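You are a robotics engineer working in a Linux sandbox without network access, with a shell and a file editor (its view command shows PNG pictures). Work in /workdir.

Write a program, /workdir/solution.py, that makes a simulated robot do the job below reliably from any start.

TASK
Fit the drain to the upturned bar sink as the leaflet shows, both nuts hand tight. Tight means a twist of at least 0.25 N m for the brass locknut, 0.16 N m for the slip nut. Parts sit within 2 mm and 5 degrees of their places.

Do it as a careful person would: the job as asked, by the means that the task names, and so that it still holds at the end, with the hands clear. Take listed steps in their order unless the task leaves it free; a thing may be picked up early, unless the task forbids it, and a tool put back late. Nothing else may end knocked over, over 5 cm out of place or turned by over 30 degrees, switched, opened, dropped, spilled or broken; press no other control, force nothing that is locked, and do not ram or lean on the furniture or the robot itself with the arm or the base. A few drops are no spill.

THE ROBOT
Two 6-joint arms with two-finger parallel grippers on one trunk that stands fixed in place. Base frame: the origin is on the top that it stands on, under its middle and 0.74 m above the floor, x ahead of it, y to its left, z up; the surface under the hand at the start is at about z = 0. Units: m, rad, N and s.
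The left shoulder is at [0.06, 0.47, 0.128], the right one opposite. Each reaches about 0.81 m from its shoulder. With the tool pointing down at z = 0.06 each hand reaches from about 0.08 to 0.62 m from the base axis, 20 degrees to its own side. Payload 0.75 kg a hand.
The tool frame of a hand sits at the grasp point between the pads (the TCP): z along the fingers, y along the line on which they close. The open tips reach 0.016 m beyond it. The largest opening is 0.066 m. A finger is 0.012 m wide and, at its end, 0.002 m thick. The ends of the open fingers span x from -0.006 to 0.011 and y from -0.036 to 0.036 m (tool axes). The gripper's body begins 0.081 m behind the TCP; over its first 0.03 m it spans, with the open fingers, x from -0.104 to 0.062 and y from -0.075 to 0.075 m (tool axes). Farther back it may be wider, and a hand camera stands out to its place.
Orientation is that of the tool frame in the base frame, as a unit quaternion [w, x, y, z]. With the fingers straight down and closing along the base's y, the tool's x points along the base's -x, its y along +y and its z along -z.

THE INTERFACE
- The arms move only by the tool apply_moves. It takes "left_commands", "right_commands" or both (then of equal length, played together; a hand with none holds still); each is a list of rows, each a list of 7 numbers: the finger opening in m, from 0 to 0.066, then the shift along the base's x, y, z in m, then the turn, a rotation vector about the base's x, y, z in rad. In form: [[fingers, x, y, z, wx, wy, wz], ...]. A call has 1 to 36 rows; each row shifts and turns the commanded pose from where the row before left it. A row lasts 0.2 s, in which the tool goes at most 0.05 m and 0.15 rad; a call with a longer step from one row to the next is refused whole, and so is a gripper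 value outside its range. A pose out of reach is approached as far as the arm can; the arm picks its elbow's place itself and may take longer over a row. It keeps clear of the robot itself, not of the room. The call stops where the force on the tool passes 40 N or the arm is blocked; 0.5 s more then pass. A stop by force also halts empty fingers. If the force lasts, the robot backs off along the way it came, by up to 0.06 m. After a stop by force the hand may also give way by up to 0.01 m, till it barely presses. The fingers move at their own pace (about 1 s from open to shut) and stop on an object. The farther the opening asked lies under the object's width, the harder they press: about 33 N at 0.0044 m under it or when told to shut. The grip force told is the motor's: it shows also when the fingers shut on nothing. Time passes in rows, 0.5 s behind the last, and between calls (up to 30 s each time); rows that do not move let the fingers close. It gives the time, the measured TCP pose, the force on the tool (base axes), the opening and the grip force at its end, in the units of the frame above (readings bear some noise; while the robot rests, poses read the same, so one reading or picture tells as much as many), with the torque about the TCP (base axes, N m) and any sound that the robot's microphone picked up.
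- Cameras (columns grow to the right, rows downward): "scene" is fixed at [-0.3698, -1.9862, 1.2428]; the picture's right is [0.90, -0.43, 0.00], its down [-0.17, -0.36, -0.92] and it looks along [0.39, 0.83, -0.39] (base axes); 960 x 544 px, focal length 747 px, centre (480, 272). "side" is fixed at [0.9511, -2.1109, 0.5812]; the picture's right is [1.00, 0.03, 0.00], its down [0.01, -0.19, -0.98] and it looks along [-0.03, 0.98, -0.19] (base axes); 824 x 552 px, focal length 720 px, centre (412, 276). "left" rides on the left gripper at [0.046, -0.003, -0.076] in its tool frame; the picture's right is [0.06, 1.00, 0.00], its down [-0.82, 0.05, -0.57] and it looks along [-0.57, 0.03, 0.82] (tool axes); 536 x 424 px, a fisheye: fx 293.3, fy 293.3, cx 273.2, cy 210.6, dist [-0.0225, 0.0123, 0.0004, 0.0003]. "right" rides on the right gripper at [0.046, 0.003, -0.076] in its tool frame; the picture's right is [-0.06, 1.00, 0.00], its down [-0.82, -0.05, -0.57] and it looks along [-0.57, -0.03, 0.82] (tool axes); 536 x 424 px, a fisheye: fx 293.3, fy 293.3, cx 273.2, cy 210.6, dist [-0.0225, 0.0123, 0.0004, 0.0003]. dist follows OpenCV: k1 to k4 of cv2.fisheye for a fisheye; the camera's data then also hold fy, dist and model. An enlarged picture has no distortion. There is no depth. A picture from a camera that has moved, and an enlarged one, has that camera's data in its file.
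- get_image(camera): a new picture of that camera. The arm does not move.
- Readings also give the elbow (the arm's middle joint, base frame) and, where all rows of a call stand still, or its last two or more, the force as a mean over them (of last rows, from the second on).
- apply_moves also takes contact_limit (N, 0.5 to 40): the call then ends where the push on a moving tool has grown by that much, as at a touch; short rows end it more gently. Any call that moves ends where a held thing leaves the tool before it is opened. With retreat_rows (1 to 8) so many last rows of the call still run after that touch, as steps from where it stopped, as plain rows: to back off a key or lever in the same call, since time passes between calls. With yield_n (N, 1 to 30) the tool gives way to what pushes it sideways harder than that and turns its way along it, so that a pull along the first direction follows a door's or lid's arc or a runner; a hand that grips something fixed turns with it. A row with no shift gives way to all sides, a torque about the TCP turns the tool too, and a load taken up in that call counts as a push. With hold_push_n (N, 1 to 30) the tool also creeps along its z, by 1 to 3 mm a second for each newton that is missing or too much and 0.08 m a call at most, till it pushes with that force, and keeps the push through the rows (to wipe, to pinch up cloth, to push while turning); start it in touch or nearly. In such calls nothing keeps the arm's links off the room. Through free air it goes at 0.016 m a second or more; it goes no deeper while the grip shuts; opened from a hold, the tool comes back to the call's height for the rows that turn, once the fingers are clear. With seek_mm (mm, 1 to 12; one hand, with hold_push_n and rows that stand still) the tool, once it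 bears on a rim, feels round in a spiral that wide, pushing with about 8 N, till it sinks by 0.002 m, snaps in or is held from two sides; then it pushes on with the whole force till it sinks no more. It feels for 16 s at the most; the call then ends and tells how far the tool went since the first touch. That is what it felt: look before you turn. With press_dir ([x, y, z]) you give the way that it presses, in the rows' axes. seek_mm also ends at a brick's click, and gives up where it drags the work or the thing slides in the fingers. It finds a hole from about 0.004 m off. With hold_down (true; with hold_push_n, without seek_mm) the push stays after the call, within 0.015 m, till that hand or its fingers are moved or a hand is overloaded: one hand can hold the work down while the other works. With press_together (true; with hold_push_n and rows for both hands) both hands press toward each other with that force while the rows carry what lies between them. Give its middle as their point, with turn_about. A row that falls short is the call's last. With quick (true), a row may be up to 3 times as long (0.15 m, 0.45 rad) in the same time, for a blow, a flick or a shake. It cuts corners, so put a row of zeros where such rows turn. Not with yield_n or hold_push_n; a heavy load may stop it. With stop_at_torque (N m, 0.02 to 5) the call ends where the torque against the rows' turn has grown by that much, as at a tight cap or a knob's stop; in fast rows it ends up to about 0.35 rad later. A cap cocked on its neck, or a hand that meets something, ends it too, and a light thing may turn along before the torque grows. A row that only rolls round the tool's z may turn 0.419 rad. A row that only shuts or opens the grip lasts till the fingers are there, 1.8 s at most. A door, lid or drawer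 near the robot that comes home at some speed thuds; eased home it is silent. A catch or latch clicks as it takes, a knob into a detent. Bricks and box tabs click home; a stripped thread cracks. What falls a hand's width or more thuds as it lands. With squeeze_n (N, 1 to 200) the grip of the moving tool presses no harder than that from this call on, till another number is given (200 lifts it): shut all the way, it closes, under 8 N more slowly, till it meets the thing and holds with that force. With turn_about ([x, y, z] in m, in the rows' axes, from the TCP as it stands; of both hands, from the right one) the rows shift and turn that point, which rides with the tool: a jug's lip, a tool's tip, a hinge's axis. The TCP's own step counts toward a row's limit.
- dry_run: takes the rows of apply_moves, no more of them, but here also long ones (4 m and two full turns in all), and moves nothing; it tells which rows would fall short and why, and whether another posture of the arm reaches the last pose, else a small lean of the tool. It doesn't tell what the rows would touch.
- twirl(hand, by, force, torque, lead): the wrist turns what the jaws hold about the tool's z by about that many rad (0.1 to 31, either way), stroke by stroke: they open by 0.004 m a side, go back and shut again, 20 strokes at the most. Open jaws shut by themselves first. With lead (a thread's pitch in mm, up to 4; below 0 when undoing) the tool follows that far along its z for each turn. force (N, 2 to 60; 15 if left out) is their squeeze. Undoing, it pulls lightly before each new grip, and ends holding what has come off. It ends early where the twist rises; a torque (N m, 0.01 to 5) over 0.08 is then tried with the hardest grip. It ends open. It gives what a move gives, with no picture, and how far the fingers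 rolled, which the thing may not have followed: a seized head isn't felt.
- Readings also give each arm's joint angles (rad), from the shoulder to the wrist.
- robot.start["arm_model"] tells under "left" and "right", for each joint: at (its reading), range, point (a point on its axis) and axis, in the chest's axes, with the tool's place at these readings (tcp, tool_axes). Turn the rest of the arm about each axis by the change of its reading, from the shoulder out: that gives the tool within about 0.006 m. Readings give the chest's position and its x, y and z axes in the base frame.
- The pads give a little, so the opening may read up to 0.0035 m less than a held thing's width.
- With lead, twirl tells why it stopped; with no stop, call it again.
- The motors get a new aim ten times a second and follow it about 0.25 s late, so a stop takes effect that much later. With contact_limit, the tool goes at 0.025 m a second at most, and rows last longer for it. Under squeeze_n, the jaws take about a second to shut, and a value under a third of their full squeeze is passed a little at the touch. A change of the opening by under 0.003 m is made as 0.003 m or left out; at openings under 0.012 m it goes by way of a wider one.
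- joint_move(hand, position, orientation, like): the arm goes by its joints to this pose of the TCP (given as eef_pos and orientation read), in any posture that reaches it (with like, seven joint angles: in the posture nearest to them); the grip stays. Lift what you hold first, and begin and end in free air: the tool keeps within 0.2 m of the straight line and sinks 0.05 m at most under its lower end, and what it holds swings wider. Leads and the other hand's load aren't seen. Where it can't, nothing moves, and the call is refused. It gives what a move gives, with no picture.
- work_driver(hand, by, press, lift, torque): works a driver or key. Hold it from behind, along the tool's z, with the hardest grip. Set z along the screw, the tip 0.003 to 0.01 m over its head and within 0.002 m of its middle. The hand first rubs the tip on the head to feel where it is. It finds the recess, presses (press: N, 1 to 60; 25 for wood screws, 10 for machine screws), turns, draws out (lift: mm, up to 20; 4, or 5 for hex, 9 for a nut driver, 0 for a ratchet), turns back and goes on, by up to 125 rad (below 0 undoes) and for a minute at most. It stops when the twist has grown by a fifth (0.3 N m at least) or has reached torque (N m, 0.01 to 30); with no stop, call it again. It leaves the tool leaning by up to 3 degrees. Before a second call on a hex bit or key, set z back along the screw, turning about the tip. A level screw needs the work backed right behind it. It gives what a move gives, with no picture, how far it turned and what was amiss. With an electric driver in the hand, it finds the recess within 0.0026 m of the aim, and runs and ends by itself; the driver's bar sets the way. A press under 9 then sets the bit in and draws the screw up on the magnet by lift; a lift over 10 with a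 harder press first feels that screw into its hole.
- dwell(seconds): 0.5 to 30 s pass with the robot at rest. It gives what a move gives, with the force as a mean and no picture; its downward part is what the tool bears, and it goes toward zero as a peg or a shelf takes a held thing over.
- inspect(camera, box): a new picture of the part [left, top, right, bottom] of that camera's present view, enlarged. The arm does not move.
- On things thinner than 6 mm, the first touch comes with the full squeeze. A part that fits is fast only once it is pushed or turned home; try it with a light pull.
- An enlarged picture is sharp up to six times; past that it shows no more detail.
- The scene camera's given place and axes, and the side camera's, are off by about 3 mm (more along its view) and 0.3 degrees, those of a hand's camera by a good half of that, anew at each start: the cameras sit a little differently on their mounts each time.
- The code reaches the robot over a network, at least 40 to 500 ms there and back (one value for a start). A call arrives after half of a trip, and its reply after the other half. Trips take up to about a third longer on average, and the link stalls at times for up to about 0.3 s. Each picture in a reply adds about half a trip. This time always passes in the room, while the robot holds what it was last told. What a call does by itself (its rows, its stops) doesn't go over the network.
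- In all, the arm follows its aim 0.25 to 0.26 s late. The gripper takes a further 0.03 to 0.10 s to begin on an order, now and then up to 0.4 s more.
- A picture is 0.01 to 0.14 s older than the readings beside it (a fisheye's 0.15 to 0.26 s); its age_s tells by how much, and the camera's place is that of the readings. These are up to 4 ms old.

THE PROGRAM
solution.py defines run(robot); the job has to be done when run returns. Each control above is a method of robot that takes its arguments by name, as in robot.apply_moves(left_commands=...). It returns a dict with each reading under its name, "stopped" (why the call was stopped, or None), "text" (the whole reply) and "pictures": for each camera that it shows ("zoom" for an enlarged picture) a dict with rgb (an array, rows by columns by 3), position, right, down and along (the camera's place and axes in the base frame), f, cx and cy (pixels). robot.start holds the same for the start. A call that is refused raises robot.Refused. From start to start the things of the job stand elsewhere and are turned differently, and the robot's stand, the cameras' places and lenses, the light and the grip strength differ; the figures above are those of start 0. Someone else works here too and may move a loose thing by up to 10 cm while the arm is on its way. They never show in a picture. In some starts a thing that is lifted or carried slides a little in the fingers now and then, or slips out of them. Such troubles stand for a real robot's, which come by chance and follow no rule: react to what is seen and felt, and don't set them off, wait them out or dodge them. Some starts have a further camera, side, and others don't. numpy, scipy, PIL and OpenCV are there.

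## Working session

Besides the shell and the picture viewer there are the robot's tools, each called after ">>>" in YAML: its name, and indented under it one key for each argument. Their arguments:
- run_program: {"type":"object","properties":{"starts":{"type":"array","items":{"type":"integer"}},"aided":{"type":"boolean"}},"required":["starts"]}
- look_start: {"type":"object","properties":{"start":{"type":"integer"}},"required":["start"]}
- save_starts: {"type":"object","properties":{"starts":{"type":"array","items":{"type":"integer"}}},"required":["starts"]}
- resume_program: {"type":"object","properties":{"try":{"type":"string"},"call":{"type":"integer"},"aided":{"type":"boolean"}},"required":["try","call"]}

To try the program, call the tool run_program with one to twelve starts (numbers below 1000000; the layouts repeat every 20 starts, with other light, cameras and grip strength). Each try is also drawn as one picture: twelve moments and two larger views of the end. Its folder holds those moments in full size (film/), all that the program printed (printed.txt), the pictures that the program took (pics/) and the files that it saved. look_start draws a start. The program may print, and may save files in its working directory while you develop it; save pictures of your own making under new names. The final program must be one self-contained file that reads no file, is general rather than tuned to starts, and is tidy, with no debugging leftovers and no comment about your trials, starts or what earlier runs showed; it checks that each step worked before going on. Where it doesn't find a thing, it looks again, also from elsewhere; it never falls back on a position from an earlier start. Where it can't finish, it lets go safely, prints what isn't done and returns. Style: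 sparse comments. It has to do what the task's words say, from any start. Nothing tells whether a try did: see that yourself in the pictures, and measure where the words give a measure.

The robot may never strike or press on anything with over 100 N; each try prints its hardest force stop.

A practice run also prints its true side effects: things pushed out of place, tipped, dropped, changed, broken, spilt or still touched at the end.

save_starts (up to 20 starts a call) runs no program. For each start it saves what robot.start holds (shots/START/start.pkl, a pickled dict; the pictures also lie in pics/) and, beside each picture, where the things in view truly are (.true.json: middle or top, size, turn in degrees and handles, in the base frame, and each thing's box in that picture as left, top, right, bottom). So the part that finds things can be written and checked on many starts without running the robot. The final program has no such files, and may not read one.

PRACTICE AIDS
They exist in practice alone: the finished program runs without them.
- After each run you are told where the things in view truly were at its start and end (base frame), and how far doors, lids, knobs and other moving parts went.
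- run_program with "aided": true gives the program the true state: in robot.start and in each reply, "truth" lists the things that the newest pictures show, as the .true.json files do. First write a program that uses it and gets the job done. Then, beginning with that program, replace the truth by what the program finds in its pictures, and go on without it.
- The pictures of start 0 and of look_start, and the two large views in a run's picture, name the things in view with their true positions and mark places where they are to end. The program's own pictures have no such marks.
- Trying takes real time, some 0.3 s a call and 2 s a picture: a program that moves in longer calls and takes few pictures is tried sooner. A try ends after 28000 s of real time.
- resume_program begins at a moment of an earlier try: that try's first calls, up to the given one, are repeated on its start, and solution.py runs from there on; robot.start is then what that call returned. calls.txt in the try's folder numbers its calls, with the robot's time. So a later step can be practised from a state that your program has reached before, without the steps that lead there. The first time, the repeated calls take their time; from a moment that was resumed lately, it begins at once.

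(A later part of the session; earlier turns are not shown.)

```bash
cd /workdir/dev; cat m_arm.py m_see.py
```

```text
from contextlib import suppress
from dataclasses import dataclass
from itertools import product

import cv2
import numpy as np
from numpy.lib.stride_tricks import sliding_window_view
from scipy.ndimage import maximum_filter1d
from scipy.optimize import least_squares
from scipy.spatial.transform import Rotation

UP = np.array([0.0, 0.0, 1.0])
OPEN = 0.066
SHANK_TOP = 0.151


def frame(R, p):
    T = np.eye(4)
    T[:3, :3], T[:3, 3] = R, p
    return T


def turn(v):
    return cv2.Rodrigues(np.array(v, float))[0]


def turn_of(R):
    if R.trace() < 2.9:
        return Rotation.from_matrix(R).as_rotvec()
    v = np.array([R[2, 1] - R[1, 2], R[0, 2] - R[2, 0], R[1, 0] - R[0, 1]]) / 2
    return unit(v) * np.arcsin(np.linalg.norm(v))


def twist(A, B):
    """The shift and the turn from pose A to pose B."""
    return np.r_[B[:3, 3] - A[:3, 3], turn_of(B[:3, :3] @ A[:3, :3].T)]


def apply(T, P):
    return np.asarray(P) @ T[:3, :3].T + T[:3, 3]


def inverse(T):
    return frame(T[:3, :3].T, -T[:3, :3].T @ T[:3, 3])


def level(T, height):
    return upright([*T[:2, 3], height], heading(T))


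def shifted(T, d):
    return frame(T[:3, :3], T[:3, 3] + d)


def lifted(T, height):
    return shifted(T, T[:3, 2] * height)


def unit(v):
    return v / (np.linalg.norm(v, axis=-1, keepdims=True) + 1e-12)


def angle(a, b):
    return np.arctan2(np.linalg.norm(np.cross(a, b)), a @ b)


def swing(a, b):
    """The shortest turn that takes direction a to direction b."""
    return turn(unit(np.cross(a, b)) * angle(a, b))


def pointing(yaw, lean=0.0):
    """Tool down with its camera looking toward yaw, the fingers leaning that way."""
    return turn(UP * yaw) @ turn([0, -lean, 0]) @ np.diag([-1.0, 1.0, -1.0])


def upright(p, yaw=0.0):
    return frame(turn(UP * yaw), p)


def heading(T):
    return np.arctan2(T[1, 0], T[0, 0])


def tilt(T):
    return angle(T[:3, 2], UP)


class Failed(Exception):
    """A step did not work out; it may be tried again."""


class Stopped(Failed):
    """A move ended early."""


class Lost(Failed):
    """A whole search found nothing."""


class Arm:
    """One arm, driven in joint space so that the friction lag and the zero error of each joint can be cancelled."""

    JOINTS = [0, 1, 3, 4, 5, 6]

    def __init__(self, robot, name):
        self.robot, self.name = robot, name
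        start = robot.start
        model = start["arm_model"][name]
        chest = frame(np.array(start["chest axes"]).T, start["chest position"])
        self.zero = np.array(model["at"])[self.JOINTS]
        self.limits = np.array(model["range"])[self.JOINTS]
        self.axes = unit(np.array(model["axis"])[self.JOINTS]) @ chest[:3, :3].T
        self.points = apply(chest, np.array(model["point"])[self.JOINTS])
        self.home = chest @ frame(turn(turn_of(np.array(model["tool_axes"]).T)), model["tcp"])
        self.shoulder = self.points[1]
        self.bias, self.friction, self.opening = np.zeros(6), np.full(6, 0.7), OPEN
        self.read(start)
        self.anchor()
        if angle(self.pose[:3, 2], -UP) < 0.025:
            self.aim = self.solve(frame(swing(self.pose[:3, 2], -UP) @ self.pose[:3, :3], self.pose[:3, 3]), self.q)

    def read(self, reply):
        w, x, y, z = reply[self.name + "_orientation"]
        self.angles = np.array(reply[self.name + "_joint angles"])[self.JOINTS]
        self.place(frame(Rotation.from_quat([x, y, z, w]).as_matrix(), reply[self.name + "_eef_pos"]))
        self.width = reply[self.name + "_gripper_width"]
        self.force = np.array(reply[self.name + "_force"])
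        self.torque = np.array(reply[self.name + "_wrist_torque"])
        self.reply = reply

    def place(self, pose):
        """Refines the coarsely read joint angles by a pose reading."""
        F, J = self.forward(self.angles)
        weight = np.array([16.0, 16, 16, 2, 2, 2])
        J = J * weight[:, None]
        self.q = self.angles + np.linalg.solve(J.T @ J + np.eye(6), J.T @ (weight * twist(F, pose))) + self.bias
        self.pose = self.forward(self.q)[0]

    def rebias(self, bias):
        self.q, self.bias = self.q - self.bias + bias, bias
        self.pose = self.forward(self.q)[0]

    def anchor(self):
        self.goal, self.aim = self.q, self.q - self.bias
        self.slack = np.array([0.5, 0.4, 0.3, 0.5, 0.5, 0.5])

    def chain(self, q):
        """The tool's pose, and the axis and a point of each joint."""
        R, p, axes, points = np.eye(3), np.zeros(3), [], []
        for axis, point, by in zip(self.axes, self.points, q - self.zero):
            axes.append(R @ axis)
            points.append(R @ point + p)
            R = R @ turn(axis * by)
            p = points[-1] - R @ point
        return frame(R, p) @ self.home, np.array(axes), np.array(points)

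    def forward(self, q):
        T, axes, points = self.chain(q)
        return T, np.vstack([np.cross(axes, T[:3, 3] - points).T, axes.T])

    def solve(self, T, q):
        q = np.array(q, float)
        for _ in range(25):
            F, J = self.forward(q)
            e = twist(F, T)
            if np.abs(e).max() < 1e-5:
                return q
            step = np.linalg.solve(J.T @ J + 1e-6 * np.eye(6), J.T @ e)
            q += step * min(1.0, 0.5 / np.abs(step).max())
        return None

    def posture(self, T):
        """Joint angles for a pose, elbow up and wrist well bent; None where it is out of easy reach."""
        wrist = T[:3, 3] - 0.2 * T[:3, 2] - self.shoulder
        if not 0.21 < np.linalg.norm(wrist) < 0.584:
            return None
        q = np.array([np.arctan2(wrist[1], wrist[0]) * self.axes[0, 2], 0.2, 1.4, 0.0, 1.4, 0.0])
        F, J = self.forward(q)
        x = F[:3, :3].T @ swing(T[:3, 2], F[:3, 2]) @ T[:3, 0]
        q[5] = np.arctan2(x[1], x[0]) * np.sign(J[3:, 5] @ F[:3, 2])
        q = self.solve(T, q)
        if q is None:
            return None
        if q[4] < 0:
            q[3:] = q[3] + np.pi, -q[4], q[5] + np.pi
        q = (q + np.pi) % (2 * np.pi) - np.pi
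        inside = (q > self.limits[:, 0] + 0.1).all() and (q < self.limits[:, 1] - 0.1).all()
        return q if inside and q[4] > 0.42 and abs(q[3]) < 1.9 and abs(q[5]) < 2.7 else None

    def nearest(self, T):
        """A pose and its joint angles, drawn in toward the shoulder or out from it until it is in reach."""
        inward = unit((self.shoulder - T[:3, 3]) * [1, 1, 0])
        for by in (0, *np.arange(0.02, 0.3, 0.02), -0.04, -0.08, -0.12):
            q = self.posture(shifted(T, inward * by))
            if q is not None:
                return shifted(T, inward * by), q
        return T, None

    def bearing(self, p):
        return np.arctan2(p[1] - self.shoulder[1], p[0] - self.shoulder[0])

    def band(self, q):
        """How far each joint's aim has to go back before the joint follows; it grows with the load."""
        points = self.chain(q)[2]
        lever = np.hypot(*(points[4] - self.shoulder)[:2])
        return self.friction * [0.007, 0.010 + 0.087 * lever, 0.009 + 0.03 * lever, 0.005, 0.007, 0.005]

    def gauge(self):
        """Measures the friction by going to and fro."""
        middle, lag = self.q, np.zeros(6)
        for way in (1, -1, 1, -1):
            self.follow([middle + way * np.array([0.02, -0.025, 0.04, 0.04, 0.04, 0.04]) * t for t in (0.4, 0.8, 1)])
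            lag += way * (self.aim - self.q) * [1, -1, 1, 1, 1, 1] / 2
        self.friction = np.clip(0.85 * lag * self.friction / self.band(middle), 0.4, [1, 1.3, 1.1, 0.8, 0.7, 1])

    def follow(self, path, blind=False):
        """Runs through joint angles, one set a row; blind, it goes on from its last goal, not from where it got to."""
        path = list(path)
        while path:
            q, aim, slack, rows = self.goal if blind else self.q, self.aim, self.slack, []
            turned, lag, before = q, slack * self.band(q), self.forward(aim)[0]
            while path and len(rows) < 30:
                goal = path.pop(0)
                moved = np.abs(goal - turned) > 0.0012
                slack = np.where(moved, goal < turned, slack)
                turned = np.where(moved, goal, turned)
                new = slack * self.band(goal)
                aim, lag, q = aim + goal - q + lag - new, new, goal
                after = self.forward(aim)[0]
                step, before = twist(before, after), after
                parts = int(max(np.linalg.norm(step[:3]) / 0.049, np.linalg.norm(step[3:]) / 0.149)) + 1
                rows += [step / parts] * parts
            start = self.q
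            self.rows(rows)
            moved = self.q - start
            wound = np.clip(self.slack - (aim - self.aim - moved) / self.band(self.q), 0, 1)
            self.slack, self.aim, self.goal = np.where(np.abs(moved) > 0.003, slack, wound), aim, q

    def rows(self, rows, **options):
        rows = [[self.opening, *map(float, row)] for row in rows]
        try:
            self.read(self.robot.apply_moves(**{self.name + "_commands": rows}, **options))
        except self.robot.Refused as reason:
            raise Failed(f"a move was refused: {reason}") from None
        if self.reply["stopped"]:
            self.anchor()
            raise Stopped(f"the {self.name} arm was {self.reply['stopped']}")

    def line(self, *goals, step=0.02, blind=False):
        path, q = [], self.goal if blind else self.q
        T = self.forward(q)[0]
        for goal in goals:
            way = twist(T, goal)
            count = int(max(np.linalg.norm(way[:3]) / step, np.linalg.norm(way[3:]) / 0.11)) + 1
            for t in np.arange(1, count + 1) / count:
                q = self.solve(frame(turn(way[3:] * t) @ T[:3, :3], T[:3, 3] + way[:3] * t), q)
                if q is None or q[2] < 0.3 or q[4] < 0.2:
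                    raise Failed(f"the {self.name} arm cannot reach there")
                path.append(q)
            T = goal
        self.follow(path + [q], blind)

    def nudge(self, shift, point):
        """A small shift of a point that rides with the tool, by elbow and wrist alone: they stick least."""
        J = self.forward(self.q)[1]
        J = J[:3] + np.cross(J[3:].T, self.pose[:3, :3] @ point).T
        step = np.zeros(6)
        step[2:5] = np.linalg.solve(J[:, 2:5], shift)
        if -0.004 < step[2] < 0:
            step[2:5] = 0, *np.linalg.solve(J[:2, 3:5], shift[:2])
        count, goal = int(np.linalg.norm(shift) / 0.002) + 1, self.q + step
        back = (np.abs(self.slack - (step < 0)) > 0.5) & (np.abs(step) > 0.002)
        self.follow([self.q + step * t / count for t in (*range(1, count + 1), count)])
        short = back * np.sign(step) * (goal - self.q)
        self.friction[3:5] = np.clip(self.friction + 45 * short, 0.1, 1)[3:5]

    def roll(self, by, pace=0.4, **options):
        """Turns the tool about its own z, clockwise as it looks."""
        count, before = int(abs(by) / pace) + 1, self.forward(self.aim)[0]
        self.rows([np.r_[0, 0, 0, before[:3, 2] * by / count]] * count, **options)
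        self.aim = self.solve(before @ upright([0, 0, 0], by), self.aim - [0, 0, 0, 0, 0, by])

    def fingers(self, opening, squeeze=200):
        self.opening = opening
        self.rows([np.zeros(6)], squeeze_n=squeeze)


def camera_of(picture):
    axes = np.array([picture["right"], picture["down"], picture["along"]]).T
    return frame(turn(turn_of(axes)), picture["position"])


class View:
    """A hand camera's picture."""

    def __init__(self, picture, tool, mount, width):
        self.tool, self.pose, self.width = tool, tool @ mount, width
        self.eye = self.pose[:3, 3]
        self.f, self.centre = picture["f"], np.array([picture["cx"], picture["cy"]])
        self.dist = picture["dist"] if picture.get("model") == "fisheye" else None
        self.rgb = picture["rgb"]
        self.size = np.array(self.rgb.shape[1::-1])
        self.log = cv2.GaussianBlur(np.log(self.rgb.astype(np.float32) + 25), (0, 0), 0.7)

    def project(self, P):
        X = (P - self.eye) @ self.pose[:3, :3]
        if self.dist is None:
            gain = 1 / np.maximum(X[..., 2], 1e-3)
        else:
            r = np.hypot(X[..., 0], X[..., 1]) + 1e-12
            t = np.arctan2(r, X[..., 2])
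            gain = t * np.polyval([*self.dist[::-1], 1.0], t * t) / r
        return self.centre + self.f * X[..., :2] * gain[..., None]

    def sample(self, uv):
        grid = (uv - 0.5).astype(np.float32)
        return cv2.remap(self.log, grid, None, cv2.INTER_LINEAR, borderMode=cv2.BORDER_REPLICATE)

    def inside(self, uv):
        ok = ((uv > 3) & (uv < self.size - 3)).all(-1)
        return ok if self.dist is None else ok & (np.linalg.norm(uv - self.centre, axis=-1) < 305)

    def on_finger(self, P, margin=0.001):
        """Whether the line of sight through each point meets a finger, taken as a wedge."""
        eye = apply(inverse(self.tool), self.eye)
        ray = apply(inverse(self.tool), P) - eye
        hit = np.zeros(P.shape[:-1], bool)
        for side in (1, -1):
            enter, leave = np.zeros(hit.shape), np.full(hit.shape, 99.0)
            for *normal, limit in ((0, 0, 1, 0.016), (0, -side, 0, -self.width / 2),
                                   (-1, 0, 0.166, 0.0049), (1, 0, 0.166, 0.011),
                                   (0, side, 0.55, 0.011 + self.width / 2)):
                rate, room = ray @ normal, limit + margin - eye @ normal
                t = room / np.where(np.abs(rate) < 1e-9, 1e-9, rate)
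                enter = np.where(rate < 0, np.maximum(enter, t), enter)
                leave = np.where(rate < 0, leave, np.minimum(leave, t))
            hit |= enter < leave
        return hit


def circle(count):
    a = (np.arange(count) + 0.5) * 2 * np.pi / count
    return np.c_[np.cos(a), np.sin(a), 0 * a]


class Lathe:
    """A turned shape, in mm: tubes (inner r, outer r, foot z, top z), and the rims and walls that show as edges.

    tone weighs the log colour channels so that the shape stands out from what lies round it.
    """

    def __init__(self, tubes, rims, walls, tone):
        self.tubes = np.array(tubes, float) / 1000
        self.rims = np.array(rims, float) / 1000
        self.walls = np.array(walls, float).reshape(-1, 3) / 1000
        self.tone = np.array(tone, float)
        self.radius = self.tubes[:, 1].max()
        self.foot, self.top = self.tubes[:, 2].min(), self.tubes[:, 3].max()

    def at(self, height):
        """The same shape, moved along its axis."""
        z = np.array([0, 0, height, height])
        return Lathe(1000 * (self.tubes + z), 1000 * (self.rims + z[1:3]), 1000 * (self.walls + z[1:]), self.tone)

    def hides(self, eye, P, beyond=1.0, grow=0.0):
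        ray = (P - eye)[:, None]
        r0, r1, z0, z1 = (self.tubes + grow * np.array([-1, 1, -1, 1])).T
        rise = np.where(np.abs(ray[..., 2]) < 1e-9, 1e-9, ray[..., 2])
        a, b = (z0 - eye[2]) / rise, (z1 - eye[2]) / rise
        enter, leave = np.maximum(np.minimum(a, b), 0), np.minimum(np.maximum(a, b), beyond)
        flat = ray[..., :2]
        nearest = np.clip(-(flat @ eye[:2]) / ((flat * flat).sum(-1) + 1e-12), enter, leave)
        r = [np.linalg.norm(eye[:2] + flat * t[..., None], axis=-1) for t in (enter, leave, nearest)]
        return ((enter < leave) & (np.maximum(r[0], r[1]) > r0) & (r[2] < r1)).any(1)

    def lines(self, eye):
        ring = circle(64)
        P = [ring * r + UP * z for r, z in self.rims]
        tangent = [np.cross(UP, ring)] * len(P)
        for r, z0, z1 in self.walls:
            z = np.linspace(z0, z1, int((z1 - z0) / 0.003) + 3)[1:-1, None]
            for side in (1, -1):
                a = np.arctan2(eye[1], eye[0]) + side * np.arccos(min(1, r / (np.hypot(*eye[:2]) + 1e-9)))
                P.append(np.array([np.cos(a), np.sin(a), 0]) * r + UP * z)
                tangent.append(np.tile(UP, (len(z), 1)))
        return np.concatenate(P), np.concatenate(tangent)

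    def outline(self, eye):
        """Edge points, the way across each edge, and +1 or -1 where that way leaves or enters the shape."""
        P, tangent = self.lines(eye)
        across = unit(np.cross(tangent, P - eye))
        seen = ~self.hides(eye, P, grow=-0.00008)
        ahead, behind = (self.hides(eye, P + across * d, 9.0) for d in (0.0003, -0.0003))
        return P, across, behind * 1.0 - ahead, seen


class Flat:
    """Straight edges, each given by its two ends in mm and the way out of the shape."""

    def __init__(self, edges, spacing, thickness=0.0, tone=(-0.33, -0.33, -0.33)):
        self.thickness, self.tone = thickness, np.array(tone)
        P, along, out = [], [], []
        for a, b, way in np.array(edges, float) / 1000:
            t = np.linspace(0, 1, int(np.linalg.norm(b - a) / spacing) + 3)[1:-1, None]
            P.append(a + (b - a) * t)
            along.append(np.tile(b - a, (len(t), 1)))
            out.append(np.tile(way, (len(t), 1)))
        self.P, self.along, self.out = np.concatenate(P), np.concatenate(along), np.concatenate(out)

    def outline(self, eye):
        P = self.P - UP * self.thickness * (((eye - self.P) * self.out).sum(1) > 0)[:, None]
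        across = unit(np.cross(self.along, P - eye))
        return P, across, np.sign((across * self.out).sum(1)), np.ones(len(P), bool)


def finger_edges(width):
    edges = []
    for y in (500 * width, -500 * width):
        edges += [((-1.5, y, 16), (7.6, y, 16), (0, 0, 1)), ((-2.4, y, 15), (-8.2, y, -20), (-1, 0, 0)),
                  ((8.4, y, 15), (15.8, y, -8), (1, 0, 0))]
    return Flat(edges, 0.0012)


def oblong(x, y, middle, z):
    return ([((2 - x, middle + s * y, z), (x - 2, middle + s * y, z), (0, s, 0)) for s in (1, -1)] +
            [((s * x, middle - y + 1, z), (s * x, middle + y - 1, z), (s, 0, 0)) for s in (1, -1)])


def ring(thickness, tone):
    return Lathe([(24.25, 30, -thickness, 0)], [(r, z) for r in (24.25, 30) for z in (0, -thickness)], [], tone)


PADS = Flat(oblong(54.3, 15.25, 59.85, -43) + oblong(54.3, 15.25, -59.85, -43), 0.003, 0.0008)
BOARD = Flat(oblong(130, 95, 0, 0), 0.01, 0.012, (0.7, 0, -0.3))
SHANK = Lathe([(15.1, 20.5, -44.5, 0), (15.1, 22.9, -44.5, -17.7)],
              [(15.1, 0), (20.5, 0), (22.9, -17.7), (22.9, -44.5)], [(22.9, -44, -19)], (0.8, 0, -0.8))
GASKET = ring(3.1, (-0.4, -0.4, -0.2))
WASHER = ring(1.5, (1, -1, 0))
LOCKNUT = Lathe([(24, 28.7, -11.8, 0), (24, 30, -11.8, -10.8)],
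                [(24, 0), (28.7, 0), (24, -11.8), (30, -11.8)], [], (0, 0.9, -0.9))
SLIP_NUT = Lathe([(21.3, 25.5, -18.3, 0), (16.44, 25.5, -2.8, 0)],
                 [(16.44, 0), (25.5, 0), (16.44, -2.8), (25.5, -18.3)], [], (-0.3, 0, 1))
TAILPIECE = Lathe([(14.95, 15.9, -98, 0), (15, 19, -99.1, -96), (13.5, 14.5, -108, -99)],
                  [(14.95, 0), (15.9, 0), (19, -96), (19, -99.1), (15.9, -96)], [(15.9, -95, -2)], (0, 0, 0))
BORE = Lathe([(0, 14.95, -0.3, 0)], [(14.95, 0), (14.95, -0.3)], [], (-0.2, -0.2, -0.1))


def edge_profiles(view, shapes, T, others, reach, fingers):
    """For each visible edge point of the shapes at pose T, the evidence of an edge along the line across it."""
    eye = apply(inverse(T), view.eye)
    found = []
    for shape in shapes:
        P, across, sign, seen = shape.outline(eye)
        for solid in shapes:
            if solid is not shape and isinstance(solid, Lathe):
                seen = seen & ~solid.hides(eye, P, grow=0.0007)
        P, across = apply(T, P), across @ T[:3, :3].T
        for solid, place in others:
            seen = seen & ~solid.hides(apply(inverse(place), view.eye), apply(inverse(place), P), grow=0.0007)
        seen = seen & view.inside(view.project(P))
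        if fingers:
            seen &= ~view.on_finger(P)
        found.append((P[seen], across[seen], sign[seen], np.tile(shape.tone, (seen.sum(), 1))))
    P, across, sign, tone = (np.concatenate(column) for column in zip(*found))
    if len(P) < 20:
        return None
    uv = view.project(P)
    side = view.project(P + 1e-4 * np.cross(across, unit(P - view.eye))) - uv
    side = unit(side)
    normal = np.c_[side[:, 1], -side[:, 0]]
    normal *= np.sign(((view.project(P + 1e-4 * across) - uv) * normal).sum(1))[:, None]
    line = uv[:, None] + np.arange(-reach - 1, reach + 2)[:, None] * normal[:, None]
    colour = sum(view.sample(line + k * side[:, None]) for k in (-1.5, 0, 1.5)) / 3
    change = colour[:, 2:] - colour[:, :-2]
    strength = np.sqrt((change ** 2).mean(-1))
    agrees = -(change * tone[:, None]).sum(-1) * sign[:, None]
    strength *= np.where(agrees > 0, 1.0, np.where(agrees < 0, 0.35, 0.8))
    slope = np.stack([((view.project(P + 1e-5 * np.eye(3)[k]) - uv) * normal).sum(1) / 1e-5 for k in range(3)], 1)
    return strength, np.c_[slope, np.cross(P - T[:3, 3], slope)], (P, uv, normal)


def crests(strength):
    """Sub-pixel places of the local maxima along each line, and how much each counts, from 0 to 1."""
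    a, b, c = strength[:, :-2], strength[:, 1:-1], strength[:, 2:]
    worth = np.where((b >= a) & (b > c), b * b / (b * b + 0.07 ** 2), 0.0)
    place = np.arange(b.shape[1]) - b.shape[1] // 2 + 0.5 * (a - c) / np.minimum(a - 2 * b + c, -1e-9)
    return np.where(worth > 0, place, 99.0), worth


def fit(view, shapes, guess, spread, others=(), fingers=True, search=True):
    """The pose near a guess at which the shapes' edges best meet the picture's, and the share of them that do.

    spread holds how far off the guess may be: three shifts and three turns, in the base axes.
    """
    rng = np.random.default_rng(0)
    spread = np.array(spread, float) + 1e-9
    T, x = guess, np.zeros(6)

    def posed(x):
        return frame(turn(x[3:]) @ guess[:3, :3], guess[:3, 3] + x[:3])

    cover = np.diag(spread ** 2)
    for stage in range(5 if search else 0):
        seen = edge_profiles(view, shapes, T, others, 30, fingers)
        if seen is None:
            return T, 0.0
        strength, J = seen[:2]
        worth, start = crests(strength)[1].astype(np.float32), x
        for _ in range(2):
            tries = rng.multivariate_normal(np.zeros(6), cover, 700, method="eigh")
            tries[0] = 0
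            offsets = (x - start + tries) @ J.T
            blur = float(np.clip(0.3 * offsets.std(0).mean(), 0.8, 4.0))
            table = np.zeros_like(worth)
            for k in range(-int(2.5 * blur), int(2.5 * blur) + 1):
                table = np.maximum(table, np.roll(worth, k, 1) * np.exp(-0.5 * (k / blur) ** 2))
            table[:, [0, -1]] = 0
            index = np.clip(np.rint(offsets).astype(int) + table.shape[1] // 2, 0, table.shape[1] - 1)
            score = table[np.arange(len(J)), index].mean(1) - 0.003 * (((x + tries) / spread) ** 2).sum(1)
            best = tries[np.argsort(-score)[:25]]
            x = x + best[:8].mean(0)
            cover = 0.25 * cover + 0.9 * np.cov(best.T)
        T = posed(x)
    for tolerance in (2.0, 1.3, 0.9, 0.7):
        seen = edge_profiles(view, shapes, T, others, 6, fingers)
        if seen is None:
            return T, 0.0
        strength, J = seen[:2]
        place, worth = crests(strength)
        rows, step = np.arange(len(J)), np.zeros(6)
        for _ in range(4):
            weight = worth / (1 + ((place - (J @ step)[:, None]) / tolerance) ** 2) ** 2
            pick = weight.argmax(1)
            w = weight[rows, pick]
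            H = J.T @ (J * w[:, None]) + np.diag(1 / spread ** 2)
            step = np.linalg.solve(H, J.T @ (w * place[rows, pick]) - x / spread ** 2)
        x = x + step
        T = posed(x)
    return T, float((worth * (np.abs(place - (J @ step)[:, None]) < 1.0)).max(1).sum() / max(len(J), 60))
```

```bash
cd /workdir/dev; cat m_find.py m_hand.py m_room.py m_job.py
```

```text
def scan(view, shapes, height, yaws=(0.0,), step=0.002, count=4):
    """The likeliest upright poses of the shapes at a height, with their scores.

    The picture is unrolled round the plumb line through the camera, where going round is a mere shift.
    """
    down, round_ = np.meshgrid(np.arange(400) * 0.0033, np.arange(1080) * np.pi / 540, indexing="ij")
    rays = view.eye + 0.15 * np.dstack([np.sin(down) * np.cos(round_), np.sin(down) * np.sin(round_), -np.cos(down)])
    uv = view.project(rays)
    colour = view.sample(uv)
    colour[~view.inside(uv) | view.on_finger(rays, 0.002)] = np.nan
    stride = max(1, round(step / 0.002))
    windows = sliding_window_view(np.tile(colour, (1, 2, 1)), 1080, axis=1)[..., ::stride]
    eye, found = UP * view.eye[2], []
    for reach, yaw in product(np.arange(0, min(0.45, 2.2 * (eye[2] - height)), step), yaws):
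        T = frame(turn(UP * yaw), [reach, 0, height])
        score, known, total = 0.0, 0, 0
        for shape in shapes:
            P, across, sign, seen = shape.outline(apply(inverse(T), eye))
            keep = np.flatnonzero(seen & (sign != 0))[::2]
            sides = []
            for way in (-1, 1):
                X = apply(T, P[keep] + way * step * (sign[:, None] * across)[keep]) - eye
                row = np.rint(np.arctan2(np.hypot(X[:, 0], X[:, 1]), -X[:, 2]) / 0.0033).astype(int)
                column = np.rint(np.arctan2(X[:, 1], X[:, 0]) * 540 / np.pi).astype(int)
                sides.append(windows[np.minimum(row, 399), column % 1080])
            change = sides[0] - sides[1]
            contrast = shape.tone.astype(np.float32) @ change if shape.tone.any() else np.abs(change).mean(1)
            score = score + np.nansum(np.tanh(contrast / 0.25), 0)
            known, total = known + np.isfinite(contrast).sum(0), total + len(keep)
        score = score / np.maximum(known, 0.7 * total + 1)
        for k in np.flatnonzero((score >= maximum_filter1d(score, 41, mode="wrap")) & (score > 0.2)):
            found.append((score[k], k * stride * np.pi / 540, T))
    best = []
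    for score, bearing, T in sorted(found, key=lambda item: -item[0])[:600]:
        T = frame(turn(UP * bearing), view.eye * [1, 1, 0]) @ T
        if len(best) < count and all(np.linalg.norm(T[:3, 3] - U[:3, 3]) > 0.025 for U, _ in best):
            best.append((T, float(score)))
    return best


def stands_out(view, shape, T, others):
    """How much a ring's top differs from what lies round it in the way that its colour should, from -1 to 1."""
    inner, outer = (apply(T, circle(48) * (shape.radius + d)) for d in (-0.003, 0.006))
    seen = view.inside(view.project(outer)) & ~view.on_finger(inner) & ~view.on_finger(outer)
    for (solid, place), P in product(others, (inner, outer)):
        seen &= ~solid.hides(apply(inverse(place), view.eye), apply(inverse(place), P))
    inner, outer = view.sample(view.project(np.array([inner, outer])))
    return float(np.tanh((inner - outer)[seen] @ shape.tone / 0.25).sum() / max(seen.sum(), 12))


class Hand(Arm):
    """An arm with its camera, whose place on the gripper is taken from where it sees the fingertips."""

    def __init__(self, robot, name):
        super().__init__(robot, name)
        picture = robot.start["pictures"][name]
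        self.told = self.mount = inverse(self.pose) @ camera_of(picture)
        self.lens = View(picture, np.eye(4), self.told, OPEN)

    def find_fingers(self):
        view = self.look()
        T, support = fit(view, [finger_edges(self.width)], view.tool, [0.002] * 3 + [0] * 3, fingers=False)
        if support > 0.6:
            self.mount = inverse(T) @ view.pose
        return support > 0.6

    def look(self, at=None, radius=0.045):
        """A wide picture, or an enlarged one of the ball round a point."""
        if at is None:
            picture = self.robot.get_image(camera=self.name)["pictures"][self.name]
        else:
            lens, at = self.lens, apply(inverse(self.pose), at)
            half = np.clip(lens.f * radius / np.linalg.norm(at - lens.eye), 45, 205)
            middle = np.clip(lens.project(at), half + 1, lens.size - half - 1)
            box = [int(v) for v in (*(middle - half), *(middle + half))]
            picture = self.robot.inspect(camera=self.name, box=box)["pictures"]["zoom"]
        self.place(camera_of(picture) @ inverse(self.told))
        return View(picture, self.pose, self.mount, self.width)


def grid(*axes):
    return np.array(list(product(*axes)), float) / 1000


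BODY = np.vstack([grid((-30, 0, 30), np.linspace(-75, 75, 7), (-73, -115)),
                  grid((45, 62), (-25, 0, 25), (-70, -115)),
                  grid((-55, -80, -104), (-30, 0, 30), (-84, -140))])


def finger_points(opening):
    half = 500 * opening
    return np.vstack([grid((0.166 * z - 5, 13 - 0.3 * z), np.outer((1, -1), (half, half + 11 - 0.55 * z)).flat, [z])
                      for z in (16, 5, -15, -45)])


class Room:
    """What the arms have to keep clear of, as boxes with rounded upright edges."""

    def __init__(self):
        self.solids = {}
        self.put("table", np.eye(4), 2, 2, -1, 0)
        self.put("post", np.eye(4), 0.055, 0.055, 0, 1, 0.055)

    def put(self, name, T, x, y, foot, top, corner=0.0):
        self.solids[name] = inverse(lifted(T, (foot + top) / 2)), np.array([x, y]) - corner, (top - foot) / 2, corner

    def put_round(self, name, T, radius, foot, top):
        self.put(name, T, radius, radius, foot, top, radius)

    def put_sink(self, S):
        self.put("rim", S, 0.13, 0.13, -SHANK_TOP, 0.006 - SHANK_TOP, 0.03)
        self.put("wall", S, 0.11, 0.11, -SHANK_TOP, -0.09, 0.03)
        self.put("sink", S, 0.1, 0.1, -0.09, SHANK.foot, 0.03)
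        self.put_round("shank", S, 0.023, SHANK.foot, 0)

    def put_board(self, B):
        self.put("board", B, 0.13, 0.095, -0.012, 0)
        for y in (-0.064, -0.032, 0.032, 0.064):
            self.put(f"rail {y}", shifted(B, B[:3, :2] @ [-0.083, y]), 0.0385, 0.004, 0, 0.009)
        edge = apply(B, grid((-130, 130), (-95, 95), [0]))[:, 0].max()
        back = frame(turn([0, 0.44, 0]), [edge + 0.01, B[1, 3], 0])
        self.put("leaflet", shifted(back, back[:3, 0] * 0.1), 0.1, 0.25, 0, 0.3)

    def distance(self, P, without=()):
        nearest = np.full(len(P), 9.0)
        for name, (T, half, height, corner) in self.solids.items():
            if name not in without:
                X = np.abs(apply(T, P))
                side = X[:, :2] - half
                side = np.linalg.norm(np.maximum(side, 0), axis=1) + np.minimum(side.max(1), 0) - corner
                over = X[:, 2] - height
                outside = np.hypot(np.maximum(side, 0), np.maximum(over, 0))
                nearest = np.minimum(nearest, outside + np.minimum(np.maximum(side, over), 0))
        return nearest

    def clearance(self, arm, q, points, without=()):
        """How near the arm, and some points that ride with its tool, come to anything."""
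        T, _, joints = arm.chain(q)
        links = np.vstack([np.linspace(joints[2], joints[4], 8), apply(T, [[0, 0, -0.15]])])
        d = self.distance(np.vstack([links, apply(T, points)]), without)
        d[:len(links)] -= 0.04
        return d.min()

    def route(self, arm, goal, points):
        """Joint angles, row by row, on the lowest arch that keeps well clear."""
        end = arm.posture(goal)
        if end is None:
            raise Failed(f"the {arm.name} arm cannot reach there")
        routes = []
        for height in (0.0, 0.12, 0.18, 0.24, 0.3, 0.36):
            tops = [arm.nearest(shifted(T, UP * (height - T[2, 3])))[1] for T in (arm.pose, goal) if T[2, 3] < height]
            stops = [arm.q, *(q for q in tops if q is not None), end]
            path = [q for a, b in zip(stops, stops[1:])
                    for q in np.linspace(a, b, int(np.abs((b - a) / [0.08, 0.07, 0.08, 0.13, 0.13, 0.13]).max()) + 2)[1:]]
            dense = [q for a, b in zip([arm.q] + path, path) for q in ((a + b) / 2, b)]
            clear = np.array([self.clearance(arm, q, points) for q in dense])
            routes.append(((np.maximum(0.035 - clear, 0) ** 2).sum() + 2e-6 * len(path), clear, path))
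            if clear.min() > 0.035:
                break
        _, clear, path = min(routes, key=lambda route: route[0])
        if clear.min() < min(0.003, clear[0] - 0.002):
            raise Failed(f"the {arm.name} arm has no free way there")
        return path + [end, end]


@dataclass(eq=False)
class Part:
    name: str
    shape: Lathe
    rests: tuple  # heights over the shank's top at which its own top may come to rest, the proper one first
    width: float
    inset: float  # how far below its top the pads meet it
    dip: float  # how far below its top the fingertips reach
    lean: float  # the greatest lean of the hand that leaves a good view
    squeeze: float
    opening: float = OPEN
    wall: float = 0.0  # the radius of its wall, if it is held by that
    tip: float = 0.0  # how far it is tipped to start it into a close fit
    seat: float = None  # of a nut, the height of its top when it is screwed home
    pose: np.ndarray = None
    last: np.ndarray = None

    @property
    def lead(self):
        """The middle of the edge that meets the drain first."""
        return UP * self.shape.tubes[-1 if self.tip else 0, 2]

    def stands_out(self, view, T, others):
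        """The tailpiece mirrors what is round it, so it is told by its dark mouth."""
        return stands_out(view, BORE if self.shape is TAILPIECE else self.shape, T, others)

    def hold(self, lean):
        """Its pose in the frame of a tool that leans from its axis."""
        R, x = pointing(0, lean), 0.003 + 0.002 * lean
        z = 0.016 - (self.dip - self.inset - (0.0083 - x) * np.sin(lean)) / np.cos(lean)
        return inverse(frame(R, -UP * self.inset - R @ [x, self.wall, z]))

    def zoom(self, hand, T):
        return hand.look(apply(T, UP * self.shape.foot / 2), max(0.045, -0.65 * self.shape.foot))


def grip(T, hold, yaw):
    """The pose of a tool that holds a round part at T."""
    return frame(swing(UP, T[:3, 2]) @ turn(UP * yaw), T[:3, 3]) @ inverse(hold)


def hold_of(tool, T):
    R = tool[:3, :3].T @ T[:3, :3]
    return frame(R @ turn(UP * np.arctan2(-R[1, 0], R[1, 1])), apply(inverse(tool), T[:3, 3]))


def spread(across, along, tip, yaw=0.0):
    return [across, across, along, tip, tip, yaw]


class Bench:
    """The two hands and what they know of the workplace."""

    def __init__(self, robot):
        self.left, self.right = Hand(robot, "left"), Hand(robot, "right")
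        self.hand, self.room = self.left, Room()
        self.gasket = Part("gasket", GASKET, (-0.0414, -0.0175), 0.0058, 0.0015, 0.0065, 0.7, 12, 0.024, wall=0.0271)
        self.washer = Part("washer", WASHER, (-0.039, -0.019), 0.059, 0.001, 0.008, 0.7, 14)
        self.locknut = Part("locknut", LOCKNUT, (-0.017, -0.024, -0.009), 0.0575, 0.004, 0.01, 0.7, 20, seat=-0.025)
        self.tailpiece = Part("tailpiece", TAILPIECE, (0.1,), 0.0305, 0.05, 0.06, 0.8, 25, 0.05, tip=0.11)
        self.slip_nut = Part("slip nut", SLIP_NUT, (0.016, 0.01), 0.0495, 0.007, 0.015, 0.62, 20, tip=0.12, seat=0.008)
        self.parts = [self.gasket, self.washer, self.locknut, self.tailpiece, self.slip_nut]
        self.sink = self.board = self.held = self.hold = None
        self.stack, self.tight, self.sights, self.misses = {}, [], [], 0

    def use(self, hand):
        if hand is not self.hand:
            self.park()
            self.hand = hand
        return hand

    def park(self):
        self.travel(frame(pointing(0), [0.3, self.hand.shoulder[1], 0.28]))

    def travel(self, goal):
        points = np.vstack([BODY, finger_points(self.hand.width)])
        if self.held:
            shape = self.held.shape
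            points = np.vstack([points] + [apply(self.hold, circle(8) * shape.radius + UP * z)
                                           for z in np.linspace(shape.foot, shape.top, 3)])
        self.hand.follow(self.room.route(self.hand, goal, points))

    def withdraw(self):
        up = shifted(self.hand.pose, UP * (0.035 if self.held else 0.025))
        self.hand.line(up, self.hand.nearest(lifted(up, -0.045))[0], step=0.012)

    def face(self, point, back, yaw=0.0, lean=0.0):
        """Points the hand at something from some way back, or from as near as it gets."""
        R = pointing(self.hand.bearing(point) + yaw, lean)
        self.travel(self.hand.nearest(frame(R, point - R @ [-0.2 * back, 0, back]))[0])

    def mark(self, part, T):
        part.pose = T
        self.room.solids.pop(part.name, None)
        if T is not None:
            part.last = T[:3, 3]
            self.room.put_round(part.name, T, part.shape.radius, part.shape.foot, 0)

    def mark_sink(self, S):
        self.sink = level(S, SHANK_TOP)
        self.room.put_sink(self.sink)
        for part, height in self.stack.items():
            self.mark(part, lifted(self.sink, height))

    def around(self, but=None):
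        """The shapes that may hide something."""
        found = [(part.shape, part.pose) for part in self.parts if part is not but and part.pose is not None]
        return found + ([(self.held.shape, self.hand.pose @ self.hold)] if self.held not in (None, but) else [])

    def unchecked(self, part):
        """Whether a part was last known at the drain and has yet to be seen on it."""
        lost = part.pose is None and part.last is not None and part is not self.held
        return lost and np.linalg.norm((part.last - self.sink[:3, 3])[:2]) < 0.06

    def fit_sink(self, view, S, loose):
        shapes = [PADS, SHANK] + [part.shape.at(height) for part, height in self.stack.items() if part.shape.foot < -0.01]
        others = [(part.shape, lifted(S, height)) for part, height in self.stack.items() if part.shape.foot > -0.01]
        others += [(part.shape, lifted(S, part.rests[0])) for part in self.parts if self.unchecked(part)]
        others += [(self.held.shape, self.hand.pose @ self.hold)] if self.held else []
        return fit(view, shapes, S, loose, others)

    def see_sink(self):
        """The sink as the hand sees it from where it is; None if it doesn't."""
        view, S, support = self.hand.look(), None, 0.0
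        if self.sink is not None:
            S, support = self.fit_sink(view, self.sink, spread(0.007, 0.006, 0.04, 0.05))
        if support < 0.5:
            yaw = 0.0 if self.sink is None else heading(self.sink)
            for by, (T, _) in product((0, 0.35, -0.35, 0.7, -0.7, 1.05, -1.05, 1.5), scan(view, [SHANK], SHANK_TOP, count=3)):
                T, share = self.fit_sink(view, upright(T[:3, 3], yaw + by), spread(0.005, 0.008, 0.05, 0.12))
                if share > support:
                    S, support = T, share
                if support > 0.6:
                    break
        if support > 0.3:
            S, support = self.fit_sink(self.hand.look(apply(S, -0.03 * UP), 0.09), S, spread(0.002, 0.002, 0.015, 0.015))
        note("sink", support, None if S is None else S[:3, 3] * 1e3, None if S is None else deg(S[:3, :3]))
        return S if support > 0.35 else None

    def seek_sink(self):
        """Looks for the sink from one place after another."""
        places = [(0.28, 0.11), (0.36, 0.1), (0.2, 0.1), (0.28, 0.0), (0.3, 0.22), (0.42, 0.0), (0.15, 0.2)]
        for lean, (x, y) in product((0.0, 0.4), places if self.sink is None else [self.sink[:2, 3], *places]):
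            try:
                self.face(np.array([x, y, SHANK_TOP]), 0.22 if self.tailpiece in self.stack else 0.17, lean=lean)
            except Failed:
                continue
            S = self.see_sink()
            if S is not None:
                return S
        raise Lost("the sink is not to be seen")

    def find_sink(self):
        S = self.see_sink()
        if S is None:
            self.withdraw()
            self.mark_sink(self.seek_sink())
            raise Failed("the sink was lost from view")
        self.mark_sink(S)
        return S

    def calibrate(self, S):
        """Adds a sight of the sink, which stands level, and solves for the zero errors of all joints."""
        self.sights.append((self.hand, self.hand.q - self.hand.bias, inverse(self.hand.pose) @ S))

        def misfit(x):
            sink = upright([x[12], x[13], SHANK_TOP], x[14])
            errors = [twist(sink, hand.forward(q + (x[:6] if hand is self.left else x[6:12]))[0] @ seen)
                      for hand, q, seen in self.sights]
            return np.r_[(np.array(errors) / ([0.001] * 3 + [0.007] * 3)).ravel(), x[:12] / np.tile([0.025] * 5 + [0.08], 2)]

        known = S if self.sink is None else self.sink
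        x = least_squares(misfit, np.r_[self.left.bias, self.right.bias, known[:2, 3], heading(known)], loss="soft_l1", f_scale=2).x
        self.left.rebias(x[:6])
        self.right.rebias(x[6:12])
        self.mark_sink(upright([x[12], x[13], 0], x[14]))
        note("  cal", x[:12] * 1e3, x[12:14] * 1e3, np.degrees(x[14]), misfit(x)[-18:-12])
        self.last_misfit = misfit(x)

    def prepare(self):
        for hand in (self.right, self.left):
            self.hand = hand
            for _ in range(3):
                if hand.find_fingers():
                    break
                hand.roll(0.5)
            if hand is self.right:
                self.park()
        self.calibrate(self.seek_sink())
        for hand, views in ((self.left, ((0.05, 0, 0), (0.05, 1.2, 0.55), (0.05, 0, 0.55), (0.05, -1.2, 0.55))),
                            (self.right, ((0.12, 0, 0.3), (0.07, 0.3, 0.55), (0.07, -0.3, 0.55)))):
            self.use(hand)
            for k, (back, yaw, lean) in enumerate(views):
                self.face(apply(self.sink, 0.02 * UP), back, yaw, lean)
                if k == 0:
                    hand.gauge()
                S = self.see_sink()
                if S is not None:
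                    self.calibrate(S)
        note("misfit", self.last_misfit[:-12].reshape(-1, 6), "friction", self.left.friction, self.right.friction)
        self.survey()

    def survey(self):
        """Finds the board and the parts."""
        middle = self.sink[:3, 3] * [1, 1, 0] - [0.02, 0.26, 0]
        for dx, dy, yaw in ((0, 0, 0.3), (0.06, 0, 0), (-0.06, -0.05, 0.3), (0, -0.12, 0), (0.12, -0.1, -0.3)):
            self.face(middle + [dx, dy, 0], 0.27, yaw)
            view = self.hand.look()
            for part in self.parts:
                if part.pose is None:
                    self.spot(part, view)
            if self.board is None and self.see_board(view):
                middle = self.board[:3, 3]
            if self.board is not None and all(part.pose is not None for part in self.parts):
                return
        if self.board is None:
            raise Lost("the board is not to be seen")
        for part in self.parts:
            if part.pose is None:
                with suppress(Lost):
                    self.search(part)

    def see_board(self, view):
        """Finds the board, with its x away from the rails on which the rings lie."""
        for T, _ in scan(view, [BOARD], 0.012, np.arange(0, np.pi, 0.08), 0.006, count=2):
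            T, support = fit(view, [BOARD], T, spread(0.006, 0.003, 0.015, 0.05))
            note("board", support, T[:3, 3] * 1e3, deg(T[:3, :3]))
            if support > 0.6:
                self.board = upright([*T[:2, 3], 0.012], np.arctan(T[1, 0] / T[0, 0]))
                rings = [ring.pose[:3, 3] for ring in (self.gasket, self.washer) if ring.pose is not None]
                if len(rings) == 2 and apply(inverse(self.board), rings)[:, 0].min() > 0.05:
                    self.board = self.board @ upright([0, 0, 0], np.pi)
                self.room.put_board(self.board)
                return True
        return False

    def refit(self, part, view, T, across, along):
        """Fits a part as it was thought to lie, and else as if it had tipped."""
        others = self.around(part)
        T1, support = fit(view, [part.shape], T, spread(across, along, 0.03), others)
        if support < 0.62 and part is not self.tailpiece:
            for way in ((0, 0, 0), *circle(4) * 0.3):
                guess = frame(turn(way), T[:3, 3])
                T2, share = fit(view, [part.shape], guess, spread(across + 0.001, along + 0.002, 0.1), others)
                if share > support + 0.08:
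                    T1, support = T2, share - 0.04
        return T1, support

    def spot(self, part, view, floor=0.01):
        """Looks for a part all over a wide picture, and makes sure of it in an enlarged one."""
        shapes = [TAILPIECE, BORE] if part is self.tailpiece else [part.shape]
        for T, score in scan(view, shapes, floor - part.shape.foot + 0.003):
            sight = np.linspace(view.eye, apply(T, UP * (part.shape.foot + 0.015)), 40)
            taken = any(np.linalg.norm((other.pose - T)[:2, 3]) < 0.025 for other in self.parts if other.pose is not None)
            if score < 0.4 or taken or self.room.distance(sight, [other.name for other in self.parts]).min() < -0.005:
                continue
            T, support = fit(view, [part.shape], T, spread(0.004, 0.007, 0.03), self.around(part))
            close = part.zoom(self.hand, T)
            T, support = self.refit(part, close, T, 0.002, 0.004)
            note("spot", part.name, score, support, part.stands_out(close, T, self.around(part)), T[:3, 3] * 1e3, np.degrees(tilt(T)), "err", err(part, T))
            if support > 0.3 and support + part.stands_out(close, T, self.around(part)) > 1.05:
                self.mark(part, T)
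                return True
        return False

    def search(self, part):
        """Looks for a part round where it was last, then all over the bench."""
        sink, board = self.sink[:3, 3], self.board[:3, 3]
        places = [board if part.last is None else part.last, board, board + [0.1, 0.03, 0], board + [-0.1, 0.03, 0],
                  board + [0, -0.15, 0], sink, sink + [0.15, -0.08, 0], sink + [-0.15, -0.05, 0], sink + [0, 0.18, 0],
                  sink + [0.15, 0.08, 0]]
        for yaw, (x, y, _) in product((0.0, 0.9), places):
            self.use(self.right if y < sink[1] - 0.1 else self.left)
            try:
                self.hand.fingers(OPEN)
                self.face(np.array([x, y, 0.03]), 0.24 if self.hand is self.right else 0.3, yaw)
            except Failed:
                continue
            view = self.hand.look()
            if self.spot(part, view) or self.spot(part, view, SHANK_TOP + SHANK.foot):
                return
        raise Lost(f"the {part.name} is not to be seen")
```

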